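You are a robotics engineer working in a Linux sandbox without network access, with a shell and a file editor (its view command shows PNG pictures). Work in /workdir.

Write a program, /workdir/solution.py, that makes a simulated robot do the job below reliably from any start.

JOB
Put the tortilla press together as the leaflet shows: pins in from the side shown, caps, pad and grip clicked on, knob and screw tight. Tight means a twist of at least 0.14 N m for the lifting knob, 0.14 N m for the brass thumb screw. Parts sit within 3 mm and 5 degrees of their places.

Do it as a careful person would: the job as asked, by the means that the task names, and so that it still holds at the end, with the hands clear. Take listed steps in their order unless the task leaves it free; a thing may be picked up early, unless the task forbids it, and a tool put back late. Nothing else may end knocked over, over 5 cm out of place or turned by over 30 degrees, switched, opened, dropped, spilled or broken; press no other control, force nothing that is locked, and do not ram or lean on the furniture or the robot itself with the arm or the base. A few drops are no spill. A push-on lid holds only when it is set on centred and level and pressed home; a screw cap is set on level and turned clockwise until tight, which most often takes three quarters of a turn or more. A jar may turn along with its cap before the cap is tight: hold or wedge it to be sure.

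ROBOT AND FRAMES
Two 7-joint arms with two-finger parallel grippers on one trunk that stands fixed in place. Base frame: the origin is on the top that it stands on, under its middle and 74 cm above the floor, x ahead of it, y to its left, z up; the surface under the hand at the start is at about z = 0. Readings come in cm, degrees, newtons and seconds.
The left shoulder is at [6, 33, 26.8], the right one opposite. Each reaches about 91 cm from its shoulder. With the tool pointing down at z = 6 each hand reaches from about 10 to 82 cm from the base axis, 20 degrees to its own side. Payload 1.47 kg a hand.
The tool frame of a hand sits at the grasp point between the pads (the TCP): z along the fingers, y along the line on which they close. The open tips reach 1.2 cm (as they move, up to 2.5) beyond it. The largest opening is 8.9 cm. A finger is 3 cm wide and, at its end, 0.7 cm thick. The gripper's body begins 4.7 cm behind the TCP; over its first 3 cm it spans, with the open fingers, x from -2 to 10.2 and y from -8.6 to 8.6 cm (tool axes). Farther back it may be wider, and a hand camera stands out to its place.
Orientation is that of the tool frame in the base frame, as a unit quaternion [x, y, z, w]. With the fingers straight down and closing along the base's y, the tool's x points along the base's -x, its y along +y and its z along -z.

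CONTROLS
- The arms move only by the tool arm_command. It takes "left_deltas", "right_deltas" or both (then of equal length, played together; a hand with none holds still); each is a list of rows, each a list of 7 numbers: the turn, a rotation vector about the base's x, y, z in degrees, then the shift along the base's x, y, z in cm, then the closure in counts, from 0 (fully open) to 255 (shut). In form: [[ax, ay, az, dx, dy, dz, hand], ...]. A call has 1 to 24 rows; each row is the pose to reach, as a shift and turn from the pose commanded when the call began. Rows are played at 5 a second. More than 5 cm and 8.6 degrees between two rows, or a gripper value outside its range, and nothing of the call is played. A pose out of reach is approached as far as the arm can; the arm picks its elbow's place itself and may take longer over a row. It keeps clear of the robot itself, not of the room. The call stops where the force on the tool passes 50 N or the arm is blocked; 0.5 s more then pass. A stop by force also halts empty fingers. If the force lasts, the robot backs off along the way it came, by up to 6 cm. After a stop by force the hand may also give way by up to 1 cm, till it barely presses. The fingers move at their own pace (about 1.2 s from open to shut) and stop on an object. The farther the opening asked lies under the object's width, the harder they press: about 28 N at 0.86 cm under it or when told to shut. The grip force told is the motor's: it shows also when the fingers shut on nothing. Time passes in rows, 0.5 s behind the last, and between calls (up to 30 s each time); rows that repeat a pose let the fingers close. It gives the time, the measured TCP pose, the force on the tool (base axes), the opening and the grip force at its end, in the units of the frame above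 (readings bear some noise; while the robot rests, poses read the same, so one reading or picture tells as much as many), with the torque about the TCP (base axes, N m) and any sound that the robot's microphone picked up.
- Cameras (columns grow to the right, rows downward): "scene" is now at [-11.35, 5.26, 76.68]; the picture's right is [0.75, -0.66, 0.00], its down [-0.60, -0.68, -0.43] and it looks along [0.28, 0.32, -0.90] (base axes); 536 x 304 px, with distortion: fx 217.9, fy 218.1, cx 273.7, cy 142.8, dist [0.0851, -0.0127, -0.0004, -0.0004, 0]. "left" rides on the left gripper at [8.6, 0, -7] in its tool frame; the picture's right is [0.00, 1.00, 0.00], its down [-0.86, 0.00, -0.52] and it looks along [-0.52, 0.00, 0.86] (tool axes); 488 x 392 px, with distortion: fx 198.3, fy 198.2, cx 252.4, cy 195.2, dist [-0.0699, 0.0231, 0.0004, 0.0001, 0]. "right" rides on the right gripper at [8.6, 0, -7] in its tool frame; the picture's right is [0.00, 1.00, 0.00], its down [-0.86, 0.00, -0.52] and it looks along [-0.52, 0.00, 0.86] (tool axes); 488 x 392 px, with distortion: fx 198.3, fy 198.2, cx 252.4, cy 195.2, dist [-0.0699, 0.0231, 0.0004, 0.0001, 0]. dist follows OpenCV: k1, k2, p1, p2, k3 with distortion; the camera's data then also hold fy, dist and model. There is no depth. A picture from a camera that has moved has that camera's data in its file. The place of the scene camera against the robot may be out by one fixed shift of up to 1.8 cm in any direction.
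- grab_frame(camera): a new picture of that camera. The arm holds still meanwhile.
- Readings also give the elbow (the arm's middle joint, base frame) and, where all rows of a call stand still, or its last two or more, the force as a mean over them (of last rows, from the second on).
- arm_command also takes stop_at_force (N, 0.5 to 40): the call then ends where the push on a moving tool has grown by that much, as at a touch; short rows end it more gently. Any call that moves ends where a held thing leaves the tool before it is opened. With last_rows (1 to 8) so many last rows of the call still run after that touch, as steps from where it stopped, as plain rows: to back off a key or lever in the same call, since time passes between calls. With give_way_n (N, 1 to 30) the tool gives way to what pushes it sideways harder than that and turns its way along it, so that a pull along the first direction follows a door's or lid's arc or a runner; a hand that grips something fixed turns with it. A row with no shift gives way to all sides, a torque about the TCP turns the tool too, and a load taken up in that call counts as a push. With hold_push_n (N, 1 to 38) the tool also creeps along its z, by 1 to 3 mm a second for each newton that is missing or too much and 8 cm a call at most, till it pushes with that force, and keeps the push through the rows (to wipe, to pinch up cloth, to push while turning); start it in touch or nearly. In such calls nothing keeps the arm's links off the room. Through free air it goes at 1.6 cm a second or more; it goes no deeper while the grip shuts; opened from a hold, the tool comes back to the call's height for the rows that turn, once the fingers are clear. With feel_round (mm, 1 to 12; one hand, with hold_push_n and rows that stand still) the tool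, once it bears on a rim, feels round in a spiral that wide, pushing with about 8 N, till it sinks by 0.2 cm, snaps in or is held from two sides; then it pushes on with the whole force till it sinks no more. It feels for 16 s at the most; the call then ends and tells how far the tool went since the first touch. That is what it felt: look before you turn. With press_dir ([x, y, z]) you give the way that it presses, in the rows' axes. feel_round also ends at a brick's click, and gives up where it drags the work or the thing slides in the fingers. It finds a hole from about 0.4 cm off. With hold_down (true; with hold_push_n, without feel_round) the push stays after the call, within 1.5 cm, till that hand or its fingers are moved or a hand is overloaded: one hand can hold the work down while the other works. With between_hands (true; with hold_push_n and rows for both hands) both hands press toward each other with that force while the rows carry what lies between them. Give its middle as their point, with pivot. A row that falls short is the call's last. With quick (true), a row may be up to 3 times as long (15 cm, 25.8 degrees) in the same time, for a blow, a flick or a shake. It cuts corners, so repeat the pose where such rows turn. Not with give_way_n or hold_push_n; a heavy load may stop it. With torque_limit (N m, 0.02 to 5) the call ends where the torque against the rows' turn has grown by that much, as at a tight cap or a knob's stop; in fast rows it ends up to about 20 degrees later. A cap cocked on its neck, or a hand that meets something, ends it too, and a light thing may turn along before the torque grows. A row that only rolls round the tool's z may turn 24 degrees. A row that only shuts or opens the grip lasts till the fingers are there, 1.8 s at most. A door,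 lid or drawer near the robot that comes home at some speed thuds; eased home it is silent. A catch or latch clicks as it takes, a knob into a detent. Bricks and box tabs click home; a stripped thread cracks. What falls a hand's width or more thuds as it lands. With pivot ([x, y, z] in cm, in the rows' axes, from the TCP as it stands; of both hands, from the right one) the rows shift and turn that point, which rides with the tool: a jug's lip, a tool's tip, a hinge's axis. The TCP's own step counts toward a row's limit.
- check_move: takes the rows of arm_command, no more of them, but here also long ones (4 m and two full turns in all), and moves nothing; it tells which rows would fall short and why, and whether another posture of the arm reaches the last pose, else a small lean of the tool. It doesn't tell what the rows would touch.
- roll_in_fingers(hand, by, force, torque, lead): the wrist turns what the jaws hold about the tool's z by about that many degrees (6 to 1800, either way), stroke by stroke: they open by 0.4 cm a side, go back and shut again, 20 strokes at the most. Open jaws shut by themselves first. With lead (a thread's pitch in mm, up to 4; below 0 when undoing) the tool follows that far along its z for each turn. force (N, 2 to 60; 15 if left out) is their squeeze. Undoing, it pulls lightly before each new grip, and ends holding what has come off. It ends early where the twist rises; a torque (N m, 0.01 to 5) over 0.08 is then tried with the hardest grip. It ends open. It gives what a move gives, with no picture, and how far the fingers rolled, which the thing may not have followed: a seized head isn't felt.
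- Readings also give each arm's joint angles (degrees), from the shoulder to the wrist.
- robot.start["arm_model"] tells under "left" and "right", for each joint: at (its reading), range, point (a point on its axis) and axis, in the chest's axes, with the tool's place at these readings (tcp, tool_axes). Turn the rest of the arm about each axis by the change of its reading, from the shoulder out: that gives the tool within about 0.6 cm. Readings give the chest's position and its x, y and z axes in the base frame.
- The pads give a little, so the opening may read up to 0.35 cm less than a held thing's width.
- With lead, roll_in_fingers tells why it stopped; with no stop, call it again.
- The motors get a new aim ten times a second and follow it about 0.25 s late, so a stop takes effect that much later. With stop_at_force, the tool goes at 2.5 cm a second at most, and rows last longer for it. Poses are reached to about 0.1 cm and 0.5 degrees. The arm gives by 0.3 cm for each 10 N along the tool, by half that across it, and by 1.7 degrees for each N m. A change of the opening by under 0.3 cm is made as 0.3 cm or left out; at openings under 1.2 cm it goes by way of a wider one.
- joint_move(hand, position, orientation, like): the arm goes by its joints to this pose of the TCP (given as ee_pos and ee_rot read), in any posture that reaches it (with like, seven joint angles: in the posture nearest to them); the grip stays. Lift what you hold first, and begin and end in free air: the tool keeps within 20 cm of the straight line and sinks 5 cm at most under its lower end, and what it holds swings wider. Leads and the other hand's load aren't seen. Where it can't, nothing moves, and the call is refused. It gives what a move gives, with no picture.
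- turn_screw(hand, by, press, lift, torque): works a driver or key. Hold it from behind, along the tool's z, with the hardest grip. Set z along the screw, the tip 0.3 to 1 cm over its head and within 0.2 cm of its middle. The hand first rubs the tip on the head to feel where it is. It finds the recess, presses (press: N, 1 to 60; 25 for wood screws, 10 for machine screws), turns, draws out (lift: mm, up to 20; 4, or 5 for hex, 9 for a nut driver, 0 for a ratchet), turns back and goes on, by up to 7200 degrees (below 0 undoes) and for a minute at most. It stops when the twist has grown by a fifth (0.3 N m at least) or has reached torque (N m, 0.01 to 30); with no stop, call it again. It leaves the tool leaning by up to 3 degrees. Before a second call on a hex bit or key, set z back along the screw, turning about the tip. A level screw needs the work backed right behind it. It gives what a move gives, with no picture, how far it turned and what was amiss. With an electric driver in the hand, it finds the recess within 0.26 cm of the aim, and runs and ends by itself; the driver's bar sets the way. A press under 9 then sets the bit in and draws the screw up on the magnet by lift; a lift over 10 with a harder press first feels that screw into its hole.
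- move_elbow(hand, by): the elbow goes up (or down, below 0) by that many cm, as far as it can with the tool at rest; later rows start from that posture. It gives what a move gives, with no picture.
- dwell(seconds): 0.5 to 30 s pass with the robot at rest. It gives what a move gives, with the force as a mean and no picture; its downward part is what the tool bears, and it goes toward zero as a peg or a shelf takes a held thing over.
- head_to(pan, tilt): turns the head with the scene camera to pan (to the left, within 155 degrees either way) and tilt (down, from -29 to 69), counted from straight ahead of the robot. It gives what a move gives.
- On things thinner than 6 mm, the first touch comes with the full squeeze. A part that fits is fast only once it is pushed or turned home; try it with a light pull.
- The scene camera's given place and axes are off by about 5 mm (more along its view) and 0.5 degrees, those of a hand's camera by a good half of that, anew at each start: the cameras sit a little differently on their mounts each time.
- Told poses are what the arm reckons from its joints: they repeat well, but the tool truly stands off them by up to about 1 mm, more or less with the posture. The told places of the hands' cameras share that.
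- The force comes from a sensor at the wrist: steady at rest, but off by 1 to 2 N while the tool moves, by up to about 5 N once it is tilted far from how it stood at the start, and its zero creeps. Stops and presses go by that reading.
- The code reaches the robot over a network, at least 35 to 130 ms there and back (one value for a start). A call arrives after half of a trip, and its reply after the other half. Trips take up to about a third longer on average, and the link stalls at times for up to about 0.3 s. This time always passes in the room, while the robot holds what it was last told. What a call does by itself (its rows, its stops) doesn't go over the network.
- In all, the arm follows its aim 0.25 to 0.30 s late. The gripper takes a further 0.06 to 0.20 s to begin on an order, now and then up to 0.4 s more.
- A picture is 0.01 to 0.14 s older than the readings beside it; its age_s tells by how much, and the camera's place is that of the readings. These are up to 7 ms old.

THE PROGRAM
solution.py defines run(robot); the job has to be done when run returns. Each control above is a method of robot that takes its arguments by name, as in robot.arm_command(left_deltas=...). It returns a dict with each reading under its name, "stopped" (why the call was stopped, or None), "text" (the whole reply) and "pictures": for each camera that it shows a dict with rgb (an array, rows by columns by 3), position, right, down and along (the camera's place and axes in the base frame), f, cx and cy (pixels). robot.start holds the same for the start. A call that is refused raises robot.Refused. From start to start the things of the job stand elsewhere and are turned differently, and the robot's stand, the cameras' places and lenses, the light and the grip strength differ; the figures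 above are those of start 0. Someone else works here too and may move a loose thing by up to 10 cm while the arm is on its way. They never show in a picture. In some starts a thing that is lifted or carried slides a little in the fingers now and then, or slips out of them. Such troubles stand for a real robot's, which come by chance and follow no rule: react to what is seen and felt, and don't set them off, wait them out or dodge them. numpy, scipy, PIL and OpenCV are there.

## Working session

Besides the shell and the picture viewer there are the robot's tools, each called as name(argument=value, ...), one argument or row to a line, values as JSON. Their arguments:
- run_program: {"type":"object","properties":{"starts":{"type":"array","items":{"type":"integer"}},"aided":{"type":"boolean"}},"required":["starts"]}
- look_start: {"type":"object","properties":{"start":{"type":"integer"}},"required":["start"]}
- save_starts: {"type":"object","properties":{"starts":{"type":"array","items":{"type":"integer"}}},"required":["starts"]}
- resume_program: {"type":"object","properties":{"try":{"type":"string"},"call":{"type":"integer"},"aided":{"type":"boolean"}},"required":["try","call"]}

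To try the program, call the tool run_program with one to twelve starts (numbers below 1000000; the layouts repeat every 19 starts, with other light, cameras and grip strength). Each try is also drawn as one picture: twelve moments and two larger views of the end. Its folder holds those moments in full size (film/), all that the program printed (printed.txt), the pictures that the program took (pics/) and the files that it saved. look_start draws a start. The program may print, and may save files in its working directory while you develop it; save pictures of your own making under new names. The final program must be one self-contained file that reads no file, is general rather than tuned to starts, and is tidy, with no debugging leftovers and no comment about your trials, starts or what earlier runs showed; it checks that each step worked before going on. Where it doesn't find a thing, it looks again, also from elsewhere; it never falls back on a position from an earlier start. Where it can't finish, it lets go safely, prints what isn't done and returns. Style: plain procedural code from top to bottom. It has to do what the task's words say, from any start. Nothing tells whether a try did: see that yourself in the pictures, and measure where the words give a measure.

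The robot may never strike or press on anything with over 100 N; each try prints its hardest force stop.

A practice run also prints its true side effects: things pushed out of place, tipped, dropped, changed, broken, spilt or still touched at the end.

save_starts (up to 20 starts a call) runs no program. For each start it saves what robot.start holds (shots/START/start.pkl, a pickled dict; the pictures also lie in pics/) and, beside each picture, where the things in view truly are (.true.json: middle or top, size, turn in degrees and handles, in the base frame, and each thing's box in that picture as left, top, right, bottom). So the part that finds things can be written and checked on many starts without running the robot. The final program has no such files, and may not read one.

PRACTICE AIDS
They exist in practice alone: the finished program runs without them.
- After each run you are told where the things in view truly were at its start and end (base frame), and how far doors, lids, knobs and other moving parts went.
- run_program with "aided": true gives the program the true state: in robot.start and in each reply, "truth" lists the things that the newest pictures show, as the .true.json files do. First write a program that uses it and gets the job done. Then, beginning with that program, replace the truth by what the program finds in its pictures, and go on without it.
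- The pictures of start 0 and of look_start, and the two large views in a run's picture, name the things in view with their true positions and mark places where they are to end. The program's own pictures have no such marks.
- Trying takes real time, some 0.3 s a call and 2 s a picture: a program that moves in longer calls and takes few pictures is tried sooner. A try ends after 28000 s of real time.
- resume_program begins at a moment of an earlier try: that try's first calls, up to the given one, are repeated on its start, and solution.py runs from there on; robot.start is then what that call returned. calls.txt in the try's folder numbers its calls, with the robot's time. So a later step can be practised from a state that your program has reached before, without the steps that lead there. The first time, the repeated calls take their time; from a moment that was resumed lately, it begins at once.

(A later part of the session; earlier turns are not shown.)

```bash
cd /workdir && cat src/d_fit.py src/e_fit.py src/f_arms.py
```

```text
# ---------------------------------------------------------------- cameras

MOUNT = {}   # each hand camera's frame in its tool's axes


def make_view(picture, camera, tool_frame, opening, robot_parts, loads):
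    told = Rotation.from_matrix(np.column_stack([picture["right"], picture["down"], picture["along"]])).as_matrix()
    MOUNT.setdefault(camera, inverse(tool_frame) @ frame(picture["position"], told))
    return {"camera": camera, "tool": tool_frame, "gap": opening, "hand": (finger_shapes(opening), tool_frame),
            "rgb": picture["rgb"], "soft": cv2.GaussianBlur(picture["rgb"].astype(np.float32), (0, 0), 0.7),
            "focal": np.array([picture["f"], picture.get("fy", picture["f"])]),
            "centre": np.array([picture["cx"], picture["cy"]]),
            "dist": np.array(picture.get("dist", np.zeros(5)), float), "robot": robot_parts, "loads": loads}


def eye_of(view):
    return view["tool"] @ MOUNT[view["camera"]]


def pixels(view, local):
    """Where points that are given in the camera's axes show in its picture."""
    k1, k2, p1, p2, k3 = view["dist"]
    depth = np.maximum(local[..., 2], 0.05)
    x, y = np.clip(local[..., 0] / depth, -2, 2), np.clip(local[..., 1] / depth, -2, 2)
    r = x * x + y * y
    radial = 1 + r * (k1 + r * (k2 + r * k3))
    bent = np.stack([x * radial + 2 * p1 * x * y + p2 * (r + 2 * x * x),
                     y * radial + 2 * p2 * x * y + p1 * (r + 2 * y * y)], axis=-1)
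    return view["centre"] + view["focal"] * bent


def project(view, points):
    return pixels(view, at(inverse(eye_of(view)), points))


def sample(image, uv):
    uv = np.asarray(uv, np.float32)
    rows = uv.reshape(-1, uv.shape[-2], 2)
    values = cv2.remap(image, rows, None, cv2.INTER_LINEAR, borderMode=cv2.BORDER_REPLICATE)
    return values.reshape(uv.shape[:-1] + image.shape[2:])


def in_picture(view, uv, margin=3):
    height, width = view["rgb"].shape[:2]
    return (uv[..., 0] > margin) & (uv[..., 0] < width - 1 - margin) & (uv[..., 1] > margin) & (uv[..., 1] < height - 1 - margin)


def edge_offsets(view, uv, normals, reach):
    """Offset along each normal to the likeliest colour edge within reach (pixels), and that edge's strength."""
    steps = np.arange(-reach - 1.5, reach + 1.51, 0.5)
    across = uv[:, None] + steps[:, None] * normals[:, None]
    along = (normals[:, ::-1] * [1, -1])[:, None]
    profile = sum(sample(view["soft"], across + k * along) for k in (-1.0, 0.0, 1.0)) / 3
    level = (profile[:, 2:] + profile[:, :-2]).mean(axis=2) / 2
    slope = np.linalg.norm(profile[:, 2:] - profile[:, :-2], axis=2) / np.sqrt(level + 25) * 10
    before, middle, after = slope[:, :-2], slope[:, 1:-1], slope[:, 2:]
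    where = steps[2:-2] + 0.25 * (after - before) / np.maximum(2 * middle - before - after, 1e-6)
    worth = np.minimum(middle, 30) * np.exp(-1.5 * (where / (reach + 0.5)) ** 2) * ((middle >= before) & (middle > after))
    rows, best = np.arange(len(uv)), worth.argmax(axis=1)
    found = worth[rows, best] > 0
    return np.where(found, where[rows, best], 0.0), np.where(found, middle[rows, best], 0.0)


# ---------------------------------------------------------------- fitting shapes to pictures

# How freely a fit may shift (cm) and turn (radians) a part, along and about the axes of its pivot.
ON_FLOOR = np.array([1.0, 1.0, 0.03, 0.003, 0.003, 0.2])
ANYHOW = np.array([1.0, 1.0, 0.6, 0.2, 0.2, 0.2])
AS_TAKEN = np.array([0.1, 0.03, 0.005, 0.001, 0.001, 0.005])
SLID = np.array([0.05, 0.03, 0.3, 0.001, 0.004, 0.005])
IN_PLACE = np.array([0.4, 0.4, 0.08, 0.003, 0.003, 0.015])
ON_AXIS = np.array([0.08, 0.08, 0.4, 0.02, 0.02, 0.001])
HINGED = np.array([0.12, 0.12, 0.06, 0.005, 0.005, 0.03])
# How far (pixels) the rounds of a fit look for edges.
WIDE, NARROW = (8, 6, 4, 3, 2, 1.5), (4, 3, 2, 1.5)
# Fresh starts for a fit that may have caught the wrong edges.
NEARBY = [flat(*start) for start in ((0, 0, 0), (0.7, 0, 0), (-0.7, 0, 0), (0, 0.7, 0), (0, -0.7, 0), (0, 0, 4), (0, 0, -4))]


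def seen_edges(view, part, T, others=()):
    """The edge points of a part at T that a view shows: in the part's axes, in pixels, and their normals there."""
    eye = eye_of(view)
    local = inverse(eye) @ T
    origin = at(inverse(T), eye[:3, 3])
    points, along = edges_from(part, origin)
    keep = in_picture(view, pixels(view, at(local, points))) & (at(local, points)[:, 2] > 2)
    points, along = points[keep], along[keep]
    for other, place in [(part, T), view["hand"], *others]:
        keep = ~hidden_by(other, at(inverse(place), eye[:3, 3]), at(inverse(place) @ T, points))
        points, along = points[keep], along[keep]
    uv = pixels(view, at(local, points))
    direction = pixels(view, at(local, points + 0.01 * along)) - uv
    return points, uv, unit(direction)[:, ::-1] * [1, -1]


def slopes(view, local, points, uv, normals):
    """How the points move along their normals for each small shift and turn of their frame."""
    moved = [pixels(view, at(local @ nudge(step), points)) for step in np.eye(6) * 1e-4]
    return np.column_stack([np.sum((m - uv) * normals, axis=1) for m in moved]) / 1e-4


def edge_weights(offsets, strengths, reach):
    return np.clip((strengths - 2.5) / 10, 0, 1) / (1 + (offsets / (0.3 * reach)) ** 2)


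def fit(part, T, views, freedom, pivot, reaches, others=(), held=False):
    """Moves a part's frame till its edges lie on those of the pictures. Gives the frame and the share that do.

    For a held part, the frame and the pivot are given in the tool's axes."""
    total, share = np.zeros(6), 0.0
    for reach in reaches:
        H, g, met = np.diag(1 / freedom ** 2), -total / freedom ** 2, []
        for view in views:
            carrier = view["tool"] if held else np.eye(4)
            points, uv, normals = seen_edges(view, part, carrier @ T, [*others, *([] if held else view["loads"])])
            if len(points) < 6:
                continue
            offsets, strengths = edge_offsets(view, uv, normals, reach)
            J = slopes(view, inverse(eye_of(view)) @ carrier @ pivot, at(inverse(pivot) @ T, points), uv, normals)
            weights = edge_weights(offsets, strengths, reach) * 0.5
            H, g = H + J.T @ (J * weights[:, None]), g + J.T @ (weights * offsets)
            met.append((abs(offsets) < 1.1) & (strengths > 4))
        if not met:
            return T, 0.0
        step = np.linalg.solve(H, g)
        T, total, share = pivot @ nudge(step) @ inverse(pivot) @ T, total + step, float(np.concatenate(met).mean())
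    return T, share


def finger_edges(opening):
    """Points and directions of those edges of the fingers that stand out against the room."""
    tip, y, edges = tip_reach(opening) - 0.208, opening / 2 + 0.018, []
    ends = [((-1.2, y, tip + 0.096), (1.2, y, tip + 0.096)), ((-1.514, y, tip - 3.3), (-1.514, y, tip - 0.4)),
            ((1.5, y + 0.3, tip), (1.5, y + 0.6, tip)), ((1.5, y + 0.679, tip - 1.3), (1.5, y + 0.679, tip - 0.2))]
    if opening < 6:
        ends += [((1.2, y + 1.182, tip - 3.0), (1.2, y + 1.182, tip - 2.1)),
                 ((1.2, y + 0.95, tip - 1.461), (1.2, y + 1.1, tip - 1.461))]
    for mirror in ([1, 1, 1], [1, -1, 1]):
        edges += [line(np.multiply(a, mirror), np.multiply(b, mirror)) for a, b in ends]
    return joined(edges)


def fit_mount(views):
    """How a camera truly sits on its hand, from the hand's own fingers. Gives its frame and the share of edges met."""
    told = MOUNT[views[0]["camera"]]
    spread, best = np.array([0.25, 0.25, 0.3, 0.004, 0.004, 0.004]), (told, 0.0)
    for start in [np.zeros(3), *(0.3 * np.eye(3)), *(-0.3 * np.eye(3))]:
        error = np.r_[start, 0, 0, 0]
        for reach in (*WIDE, 1.5):
            H, g, met = np.diag(1 / spread ** 2), -error / spread ** 2, []
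            for view in views:
                local, edges = inverse(told @ nudge(error)), finger_edges(view["gap"])
                points = at(local, edges["points"])
                uv = pixels(view, points)
                normals = unit(pixels(view, at(local, edges["points"] + 0.01 * edges["along"])) - uv)[:, ::-1] * [1, -1]
                offsets, strengths = edge_offsets(view, uv, normals, reach)
                J, weights = -slopes(view, np.eye(4), points, uv, normals), 2 * edge_weights(offsets, strengths, reach)
                H, g = H + J.T @ (J * weights[:, None]), g + J.T @ (weights * offsets)
                met.append(np.exp(-(offsets / 0.7) ** 2) * (strengths > 4))
            error = error + np.linalg.solve(H, g)
        best = max(best, (told @ nudge(error), np.concatenate(met).mean()), key=lambda result: result[1])
    return best


# ---------------------------------------------------------------- the arms' geometry

HANDS = ("left", "right")
OTHER = {"left": "right", "right": "left"}
SHOULDER = {"left": np.array([6.0, 33.0, 26.8]), "right": np.array([6.0, -33.0, 26.8])}
LINKS = np.array([[0, 0, 0], [0, 0, 0], [0, 0, 29.3], [5.25, 0, 0], [-7.75, 0, 34.25], [0, 0, 0], [-7.6, 0, 9.7]])
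JOINT_LOW = np.array([-171, -112, -171, 1, -171, -91, -171.0])
JOINT_HIGH = np.array([171, 114, 171, 178.5, 171, 174, 171.0])


def chain(hand, joints):
    """For rows of joint angles: the tool's frames, and the place and axis of each joint."""
    side = -1.0 if hand == "left" else 1.0
    R, p, places, axes = np.tile(np.eye(3), (len(joints), 1, 1)), SHOULDER[hand], [], []
    for i, angles in enumerate(np.radians(joints).T):
        p, axis = p + R @ LINKS[i], Y if i % 2 else Z * side
        places.append(p)
        axes.append(R @ axis)
        R = R @ Rotation.from_rotvec(np.outer(angles, axis)).as_matrix()
    tools = np.tile(np.eye(4), (len(joints), 1, 1))
    tools[:, :3, :3], tools[:, :3, 3] = R * [-1, -1, 1], p + R[:, :, 2] * 15.0
    return tools, np.stack(places, axis=1), np.stack(axes, axis=1)


def postures(hand, tools):
    """Joint angles, with the elbow up, for each of some tool frames; and which of the frames they reach."""
    side = -1.0 if hand == "left" else 1.0
    wrist = tools[:, :3, 3] - tools[:, :3, 2] * 24.7 - SHOULDER[hand]
    q = np.tile([0, -10, 0, 120, 0, 70, 0.0], (len(tools), 1))
    q[:, 0] = side * np.degrees(np.arctan2(wrist[:, 1], wrist[:, 0]))
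    rest = chain(hand, q)[0][:, :3, :3].transpose(0, 2, 1) @ tools[:, :3, :3]
    q[:, 6] = side * np.degrees(np.arctan2(rest[:, 1, 0] - rest[:, 0, 1], rest[:, 0, 0] + rest[:, 1, 1]))
    for count in range(32):
        reached, places, axes = chain(hand, q)
        turns = Rotation.from_matrix(tools[:, :3, :3] @ reached[:, :3, :3].transpose(0, 2, 1)).as_rotvec()
        error = np.c_[tools[:, :3, 3] - reached[:, :3, 3], 20 * turns]
        J = np.concatenate([np.cross(axes, reached[:, None, :3, 3] - places), 20 * axes], axis=2)
        if count > 20:
            J *= ((q > JOINT_LOW) & (q < JOINT_HIGH))[:, :, None]
        solver = J @ np.linalg.inv(J.transpose(0, 2, 1) @ J + 0.3 * np.eye(6))
        step = np.degrees(solver @ error[:, :, None])
        if count < 18:
            step += (np.eye(7) - solver @ J.transpose(0, 2, 1)) @ (q * [0, 0, -0.5, 0, -0.1, 0, 0])[:, :, None]
        q = q + step[:, :, 0] / np.maximum(1, abs(step).max(axis=1) / 20)
        q[:, 6] = wrap(q[:, 6])
        q = np.clip(q, JOINT_LOW, JOINT_HIGH)
    return q, np.linalg.norm(error, axis=1) < 0.05


def pointing_down(position, yaw, lean=0.0):
    """The tool pointing down with its camera towards yaw, its tip swung away from that side by lean."""
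    return frame(position, turn(Z, yaw) @ turn(Y, lean) @ np.diag([1.0, -1.0, -1.0]))


def robot_shapes(joints, viewer):
    """The trunk and the arms, roughly, as they may show in the picture of one hand's camera."""
    part = [upright(0, 0, 0, 8, 5.8), rod((0, 0, 8), (-3, 0, 25), 4.5), rod((-3, 0, 25), (-6, 0, 45), 4.5)]
    for hand in HANDS:
        tools, places, _ = chain(hand, np.array([joints[hand]], float))
        foot, links = SHOULDER[hand] * [1, 1, 0], places[0]
        bones = [(foot, links[1], 5.6), (links[1], links[2], 8), (links[3], links[4], 6.5)]
        if hand != viewer:
            bones.append((links[5], tools[0, :3, 3], 11))
        part.append(upright(foot[0], foot[1], 0, 1.5, 6.8))
        part += [rod(a + (b - a) * k / 4, a + (b - a) * (k + 1) / 4, r) for a, b, r in bones for k in range(4)]
    return part
```

```bash
cd /workdir && cat src/g_find.py src/h_room.py
```

```text
# ---------------------------------------------------------------- finding parts by their colours

CELL = 0.25
CORNER = np.array([-15.0, -60.0])
GRID = np.stack(np.meshgrid(np.arange(380), np.arange(680), indexing="ij"), axis=-1) * CELL + CORNER
WOOD = {}


def cells(points):
    """Row and column indices of points in the maps of the table."""
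    index = np.rint((np.asarray(points)[..., :2] - CORNER) / CELL).astype(np.int32)
    return np.clip(index[..., 0], 0, GRID.shape[0] - 1), np.clip(index[..., 1], 0, GRID.shape[1] - 1)


def fill_hull(image, uv, value):
    hull = cv2.convexHull(np.rint(uv * 8).astype(np.int32))
    cv2.fillConvexPoly(image, hull, float(value), shift=3)


def covered(view, part, T):
    """The pixels that a shape covers."""
    mask, local = np.zeros(view["rgb"].shape[:2], np.uint8), inverse(eye_of(view)) @ T
    for piece in part:
        if "corners" in piece and at(local, piece["corners"])[:, 2].min() > 1.5:
            fill_hull(mask, pixels(view, at(local, piece["corners"])), 1)
    return mask


def grown(mask, by):
    return cv2.dilate(mask, cv2.getStructuringElement(cv2.MORPH_ELLIPSE, (2 * by + 1, 2 * by + 1)))


def ramp(values, start, end):
    return np.clip((values - start) / (end - start), 0, 1)


def colours(view):
    """How much each pixel looks like each sort of surface, judged against the table's wood; and which show the room."""
    if "colours" not in view:
        own = [covered(view, part, T) for part, T in (view["hand"], (view["robot"], np.eye(4)), *view["loads"])]
        room = 1 - grown(np.max(own, axis=0), 3)
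        red, green, blue = np.log(view["soft"] + 6).transpose(2, 0, 1)
        tones = np.stack([green, red - green, green - blue], axis=-1)
        wood = WOOD.get(view["camera"], np.array([4.8, 0.2, 0.35]))
        for tolerance in ([0.7, 0.1, 0.12], [0.3, 0.05, 0.06]):
            alike = (abs(tones - wood) < tolerance).all(axis=-1) & (room > 0)
            if alike.mean() > 0.04:
                bright = tones[alike][tones[alike][:, 0] > np.percentile(tones[alike][:, 0], 90) - 0.35]
                wood = np.median(bright, axis=0)
        WOOD.setdefault(view["camera"], wood)
        light, warm, yellow = (tones - wood).transpose(2, 0, 1)
        grey = ramp(warm, -0.05, -0.12) * ramp(yellow, -0.12, -0.21) * ramp(yellow, -0.62, -0.5)
        glint = ramp(view["soft"][..., 0], 225, 245) * ramp(yellow, -0.1, 0.05) * ramp(light, 0.4, 0.55)
        view["colours"] = {
            "room": room.astype(np.float32), "light": light,
            "white": grey * ramp(light, -0.25, 0.1), "metal": grey * ramp(light, -0.7, -0.4), "dark": grey * ramp(light, -0.15, -0.45),
            "gold": np.maximum(ramp(yellow, 0.15, 0.35) * ramp(abs(warm), 0.2, 0.13), glint),
            "blue": ramp(yellow, -0.48, -0.62), "red": ramp(warm - yellow, 0.3, 0.45) * ramp(yellow, -0.05, -0.12),
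            "wood": ramp(abs(warm), 0.12, 0.07) * ramp(abs(yellow), 0.2, 0.12) * ramp(light, -0.6, -0.35),
            "brown": ramp(abs(warm - 0.05), 0.14, 0.09) * ramp(abs(yellow + 0.09), 0.16, 0.1) * ramp(light, -0.15, -0.35)}
    return view["colours"]


def shows(view, point):
    local = at(inverse(eye_of(view)), [point])
    uv = pixels(view, local)
    return bool(local[0, 2] > 2 and in_picture(view, uv, 8)[0] and sample(colours(view)["room"], uv[None])[0, 0] > 0.5)


def from_above(views, sorts, height):
    """Maps of some sorts of surface on a level plane, and of where any view shows that plane."""
    sums = np.zeros(GRID.shape[:2] + (len(sorts) + 1,), np.float32)
    plane = np.dstack([GRID, np.full(GRID.shape[:2], height)])
    for view in views:
        local = at(inverse(eye_of(view)), plane)
        uv, tones = pixels(view, local), colours(view)
        steep = (eye_of(view)[2, 3] - height) / np.linalg.norm(local, axis=-1)
        weight = sample(tones["room"], uv) * in_picture(view, uv) * (local[..., 2] > 2) * steep ** 8
        sums += np.dstack([sample(tones[sort], uv) * weight for sort in sorts] + [weight])
    seen = sums[..., -1] > 1e-3
    return [sums[..., i] / np.maximum(sums[..., -1], 1e-3) * seen for i in range(len(sorts))], seen.astype(np.float32)


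def likely_places(name, views, allowed, count):
    """The middles and yaws at which the outline of a part fits its colour best, seen from above."""
    kind = kind_of(name)
    small = kind in ("cap", "pad", "knob", "screw")
    sorts = {COLOUR[kind]} | {COLOUR[disc] for disc in ("liner", "plate") if BEARER.get(disc) == name}
    (wood, brown, *own), seen = from_above(views, ("wood", "brown", *sorts), 0.8 if kind in ("liner", "plate", "board") else 1.6)
    own, half = np.minimum(sum(own), 1), int((np.ptp(CORNERS[kind], axis=0).max() * 0.65 + 2.5) / CELL)
    best, best_yaw = np.full(own.shape, -9.0, np.float32), np.zeros(own.shape)
    for yaw in [0] if small else range(0, 360, 10):
        inside, T = np.zeros((2 * half + 1,) * 2, np.uint8), resting(name, (0, 0), yaw, RESTS.get(kind, (0,))[0])
        for piece in shape_of(name):
            if "corners" in piece:
                fill_hull(inside, at(T, piece["corners"])[:, 1::-1] / CELL + half, 1)
        around = grown(inside, 6) - grown(inside, 2)
        if small:
            inside = 1 - grown(1 - inside, 1)
        share = [cv2.filter2D(layer, -1, (mask / mask.sum()).astype(np.float32), borderType=cv2.BORDER_CONSTANT)
                 for layer, mask in ((own, inside), (seen, inside), (own, around), (np.minimum(wood + brown, 1), around), (seen, around))]
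        score = share[0] / np.maximum(share[1], 0.7) + (0.5 * share[3] - share[2]) / np.maximum(share[4], 0.5)
        best, best_yaw = np.maximum(best, score), np.where(score > best, yaw, best_yaw)
    best[~allowed] = -9
    places = []
    for _ in range(count):
        peak = np.unravel_index(best.argmax(), best.shape)
        if best[peak] > 0.5:
            places.append((GRID[peak], best_yaw[peak], float(best[peak])))
        best[np.linalg.norm(GRID - GRID[peak], axis=-1) < (3 if small else 8)] = -9
    return places


def colour_match(name, T, views):
    """How much more of the part's colour lies inside its outline than around it."""
    inner, outer = [], []
    for view in views:
        tones, mask = colours(view), covered(view, PLAIN[kind_of(name)], T)
        free = tones["room"] > 0
        for part, place in borne_by(name, T):
            free &= covered(view, part, place) == 0
        own = tones[COLOUR[kind_of(name)]]
        inner.append(own[free & (grown(1 - mask, 1) == 0)])
        outer.append(own[free & (grown(mask, 4) > grown(mask, 1))])
    inner, outer = np.concatenate(inner), np.concatenate(outer)
    return float(inner.mean() - outer.mean()) if min(len(inner), len(outer)) > 5 else 0.0


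def ends_match(name, T, views):
    """Above zero where the part's open end shows a hole and its closed end none, below zero the other way round."""
    kind, votes = kind_of(name), []
    for view, outward in itertools.product(views, (-1, 1)) if kind in FACE else ():
        eye, centre = eye_of(view)[:3, 3], at(T, Z * CORNERS[kind][:, 2].max() * (outward > 0))
        facing, (up, across, _) = unit(eye - centre) @ T[:3, 2] * outward, axes_about(T[:3, 2], eye - centre).T
        spots = np.array([centre + up * rise + across * side for rise in (-0.12, 0, 0.12) for side in (-FACE[kind], FACE[kind], -0.1, 0.1)])
        uv, in_hand = project(view, spots), inverse(view["tool"])
        if facing > 0.2 and in_picture(view, uv).all() and not hidden_by(view["hand"][0], at(in_hand, eye), at(in_hand, spots)).any():
            light = sample(colours(view)["light"], uv[None]).reshape(3, 4)
            hole = ramp((light[:, :2].min(axis=1) - light[:, 2:].mean(axis=1)).max(), 0.12, 0.35)
            votes.append(-outward * (hole - (1 - hole) * ramp(facing, 0.2, 0.8)))
    return float(np.clip(np.sum(votes), -1, 1))


def fit_thing(name, T, views, freedom=ON_FLOOR, pivot=None, reaches=WIDE, whole=True):
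    """Fits a thing among its neighbours; if whole, together with the parts that are known to be fast on it."""
    riders = [other for other in family(name) if whole and other in DONE]
    part = shape_of(name) + [piece for other in riders for piece in placed(shape_of(other), inverse(WORLD[name]) @ WORLD[other])]
    pivot = frame(middle_of(name, T)) if pivot is None else pivot
    return fit(part, T, views, freedom, pivot, reaches, neighbours(name, T, riders))


def judged(name, T, views, freedom=ON_FLOOR, reaches=WIDE):
    """Fits a thing; gives a mark for the fit, at best about 2, and the frame."""
    T, share = fit_thing(name, T, views, freedom, reaches=reaches)
    return share + colour_match(name, T, views) + 0.2 * ends_match(name, T, views), T


def best_rest(name, point, floor, views):
    """Tries all the ways in which a round part can lie where the views show it at a point. Gives the best mark and frame."""
    kind, sight = kind_of(name), point - np.mean([eye_of(view)[:3, 3] for view in views], axis=0)
    tries = []
    for tilt in RESTS[kind] + LEANS.get(kind, ()):
        for yaw in [0] if tilt in (0, 180) else range(0, 360, 30):
            T = resting(name, point, yaw, tilt, floor)
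            bulk = at(T, BULK[kind])
            T = shifted(T, point + sight * (bulk[2] - point[2]) / sight[2] - bulk)
            T, share = fit(shape_of(name), T, views, ON_FLOOR, frame(at(T, BULK[kind])), (8, 5, 3))
            tries.append((share + colour_match(name, T, views) + (tilt in (0, 180)), tilt, T))
    found = []
    for _, tilt, T in sorted(tries, key=lambda tried: -tried[0])[:7]:
        if tilt in RESTS[kind]:
            found.append(judged(name, T, views, reaches=NARROW))
        mark, T = judged(name, T, views, ANYHOW)
        lowest = at(T, CORNERS[kind])[:, 2].min()
        if len(views) > 1 and lowest > -0.2 and (lowest > floor + 0.6 or abs(angle(T[:3, 2], Z) - rest_of(name, T)) > 9):
            found.append((mark - 0.2, T))
    return max(found, key=lambda tried: tried[0], default=(0.0, None))


def stripe_match(T, views):
    """How much whiter the front wall of a base is than its back wall."""
    whiteness = [0.0]
    for view in views:
        spots = project(view, at(T, [[(x, end * 11.15, 3.4) for x in np.linspace(-2, 2, 9)] for end in (-1, 1)]))
        shown = in_picture(view, spots) * sample(colours(view)["room"], spots)
        grey = sample(colours(view)["metal"] * ramp(colours(view)["light"], -0.5, -0.2), spots)
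        whiteness.append(float(np.mean((grey - 0.3) * shown, axis=1) @ [1, -1]))
    return max(whiteness, key=abs)


def search(name, views, allowed):
    """Looks for a part all over some views. Gives the best mark and frame."""
    kind, found = kind_of(name), [(0.0, None)]
    floors = heights({other: T for other, T in all_but(name).items() if other in ("base", "board", "liner", "plate")})
    for middle, yaw, score in likely_places(name, views, allowed, 3):
        near = [view for view in views if shows(view, (*middle, 1.0))]
        near = sorted(near, key=lambda view: np.linalg.norm(eye_of(view)[:2, 3] - middle))[:3]
        if not near:
            continue
        floor = 0.0 if kind in ("base", "board") else float(np.median(floors[np.linalg.norm(GRID - middle, axis=-1) < 1]))
        if kind in RESTS:
            tries = [best_rest(name, np.r_[middle, 1.6], floor, near)]
        elif kind in ("liner", "plate"):
            tries = [judged(name, resting(name, middle, yaw, 0, floor) @ flat(0, 0, turned), near) for turned in range(0, 360, 30)]
        else:
            starts = NEARBY if family(name) and score > 0.9 else NEARBY[:1]
            tries = [judged(name, resting(name, middle, yaw + turned, 0, floor) @ start, near) for turned in (0, 180) for start in starts]
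        if kind in ("base", "board") and name in WORLD:
            tries = [(mark + 0.2 * T[:3, 0] @ WORLD[name][:3, 0], T) for mark, T in tries]
        elif kind == "base":
            tries = [(mark + 0.4 * stripe_match(T, near), T) for mark, T in tries]
        elif kind == "board":
            tries = [(mark + 0.2 * sum(colour_match(part, T @ CRADLES[part], near) for part in CRADLES), T) for mark, T in tries]
        found += [(mark + score - 1.3, T) for mark, T in tries]
    return max(found, key=lambda tried: tried[0])


# ---------------------------------------------------------------- what stands where

WORLD = {}    # the frame of each thing that has been found
BEARER = {}   # what a thing is cradled by or fitted to
DONE = set()  # the parts that are home and checked
ROOM = {"sheets": np.clip(1.65 * (GRID[..., 0] - 50), 0, 28), "strange": np.zeros(GRID.shape[:2], np.uint8)}


def put(name, T):
    """Notes a thing's frame; what it bears goes along with it."""
    if name in ("base", "board"):
        T = flat(T[0, 3], T[1, 3], heading(T[:3, 0]))
    for other, bearer in BEARER.items():
        if bearer == name and name in WORLD:
            put(other, T @ inverse(WORLD[name]) @ WORLD[other])
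    WORLD[name] = T


def seat_of(name):
    bearer, place = SEATS[name]
    return WORLD[bearer] @ place


def family(name):
    """The names of all that a thing bears."""
    return [member for other, bearer in BEARER.items() if bearer == name for member in [other] + family(other)]


def borne_by(name, T, but=()):
    """The shapes and frames of what a thing bears, were it at T."""
    return [(shape_of(other), T @ inverse(WORLD[name]) @ WORLD[other]) for other in family(name) if other not in but]


def neighbours(name, T, but=()):
    """The shapes and frames of what may hide a thing, were it at T."""
    return borne_by(name, T, but) + [(shape_of(other), place) for other, place in all_but(name, *family(name)).items()
                                     if np.linalg.norm(middle_of(other, place) - middle_of(name, T)) < 22]


def heights(things):
    """A map of how high some named frames' parts stand."""
    top = np.zeros(GRID.shape[:2], np.float32)
    pieces = [at(T, piece["corners"]) for name, T in things.items() for piece in shape_of(name) if "corners" in piece]
    for corners in sorted(pieces, key=lambda corners: corners[:, 2].max()):
        fill_hull(top, (corners[:, :2] - CORNER)[:, ::-1] / CELL, corners[:, 2].max())
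    return top


def all_but(*names):
    return {name: T for name, T in WORLD.items() if name not in names}


def footprint(things, margin):
    return grown((heights(things) > 0).astype(np.uint8), int(margin / CELL)) > 0


def map_room(views):
    """Maps the bare table, the things that are not the job's, and the leaflets that lean at the back."""
    (wood, grey), seen = from_above(views, ("wood", "metal"), 0.0)
    known = footprint(WORLD, 2.0)
    strange = cv2.morphologyEx(((wood < 0.3) & ~known).astype(np.uint8), cv2.MORPH_OPEN, np.ones((5, 5), np.uint8))
    depth, first = GRID[..., 0], int((47 - CORNER[0]) / CELL)
    paper = ((strange > 0) & (grey > 0.3)).astype(np.uint8)
    paper |= grown(paper, 6) & known & ~footprint(WORLD, 0.5)
    foot = 47 + CELL * ((paper > 0) | (seen == 0) | (depth > 70))[first:].argmax(axis=0)
    foot = cv2.erode(cv2.medianBlur(foot[None].astype(np.float32), 5), np.ones((1, 9), np.uint8))
    sheets = np.where(depth > foot, np.minimum(1.65 * (depth - foot) + 1.0, 28), 0).astype(np.float32)
    bare = cv2.morphologyEx(((strange == 0) & (seen > 0) & (sheets == 0)).astype(np.uint8), cv2.MORPH_OPEN, np.ones((9, 9), np.uint8))
    patches = cv2.connectedComponents(bare, connectivity=4)[1]
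    ROOM.update(sheets=sheets, strange=strange * (sheets == 0) * (seen > 0), bare=patches == np.bincount(patches[bare > 0]).argmax())


def obstacles(*without):
    """Maps of heights: exact, with a narrow margin and with a wide one; and a map of the strange things."""
    exact = np.maximum(heights(all_but(*without)), ROOM["sheets"])
    return exact, grown(exact, 1), grown(exact, 5), grown(ROOM["strange"].astype(np.float32), 1)


def box_points(x, y, z, spacing):
    """Points on the faces of a box, and of its mirror image in y."""
    sides = [np.linspace(a, b, int(np.ceil((b - a) / spacing)) + 1) for a, b in (x, y, z)]
    points = np.stack(np.meshgrid(*sides), axis=-1).reshape(-1, 3)
    points = points[((points == [x[0], y[0], z[0]]) | (points == [x[1], y[1], z[1]])).any(axis=1)]
    return np.unique(np.vstack([points, points * [1, -1, 1]]).round(3), axis=0)


def finger_points(opening):
    tip, y = tip_reach(opening), opening / 2
    return np.vstack([box_points((-1.35, 1.35), (y + 0.15, y + 0.55), (tip - 0.7, tip), 0.7),
                      box_points((-1.35, 1.35), (y + 1.05, y + 1.05), (tip - 3.5, tip - 1.65), 1.0)])


def body_points(opening):
    return np.vstack([box_points((-0.8, 0.8), (opening / 2 + 1.5, opening / 2 + 2), (-3.0, -2.0), 2),
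                      box_points((-0.8, 0.8), (4.0, 4.2 + opening / 2), (-6.0, -4.5), 2),
                      box_points((-2.2, 2.2), (-5, 5), (-4.7, -4.7), 2.5), box_points((-3.7, 3.7), (-5, 5), (-26, -11), 5),
                      box_points((7.2, 10.3), (-1.4, 1.4), (-9, -6), 3.1), box_points((-6, -6), (-1.8, 1.8), (-15, -9.6), 3)])


def spread(tools, points):
    return (points.astype(np.float32) @ tools[:, :3, :3].transpose(0, 2, 1).astype(np.float32)) + tools[:, None, :3, 3].astype(np.float32)


def headroom(points, top):
    """For each set of points, the least height over a map."""
    return (points[..., 2] - top[cells(points)]).min(axis=-1)


def room_from_robot(hand, points):
    """For each set of points, the least distance left to the trunk and to the arms' pedestals."""
    def away(centre):
        return np.linalg.norm(points[..., :2] - centre[:2], axis=-1)
    height = points[..., 2]
    pedestal = np.where((height > 3.3) & (height < 9), 7.3, 6.2)
    own, other = (away(SHOULDER[arm] + 1.2 * X) for arm in (hand, OTHER[hand]))
    return np.min([away(np.zeros(2)) - 5.2, own - pedestal, other - np.where(height > 15, 11.0, pedestal)], axis=0).min(axis=-1)
```

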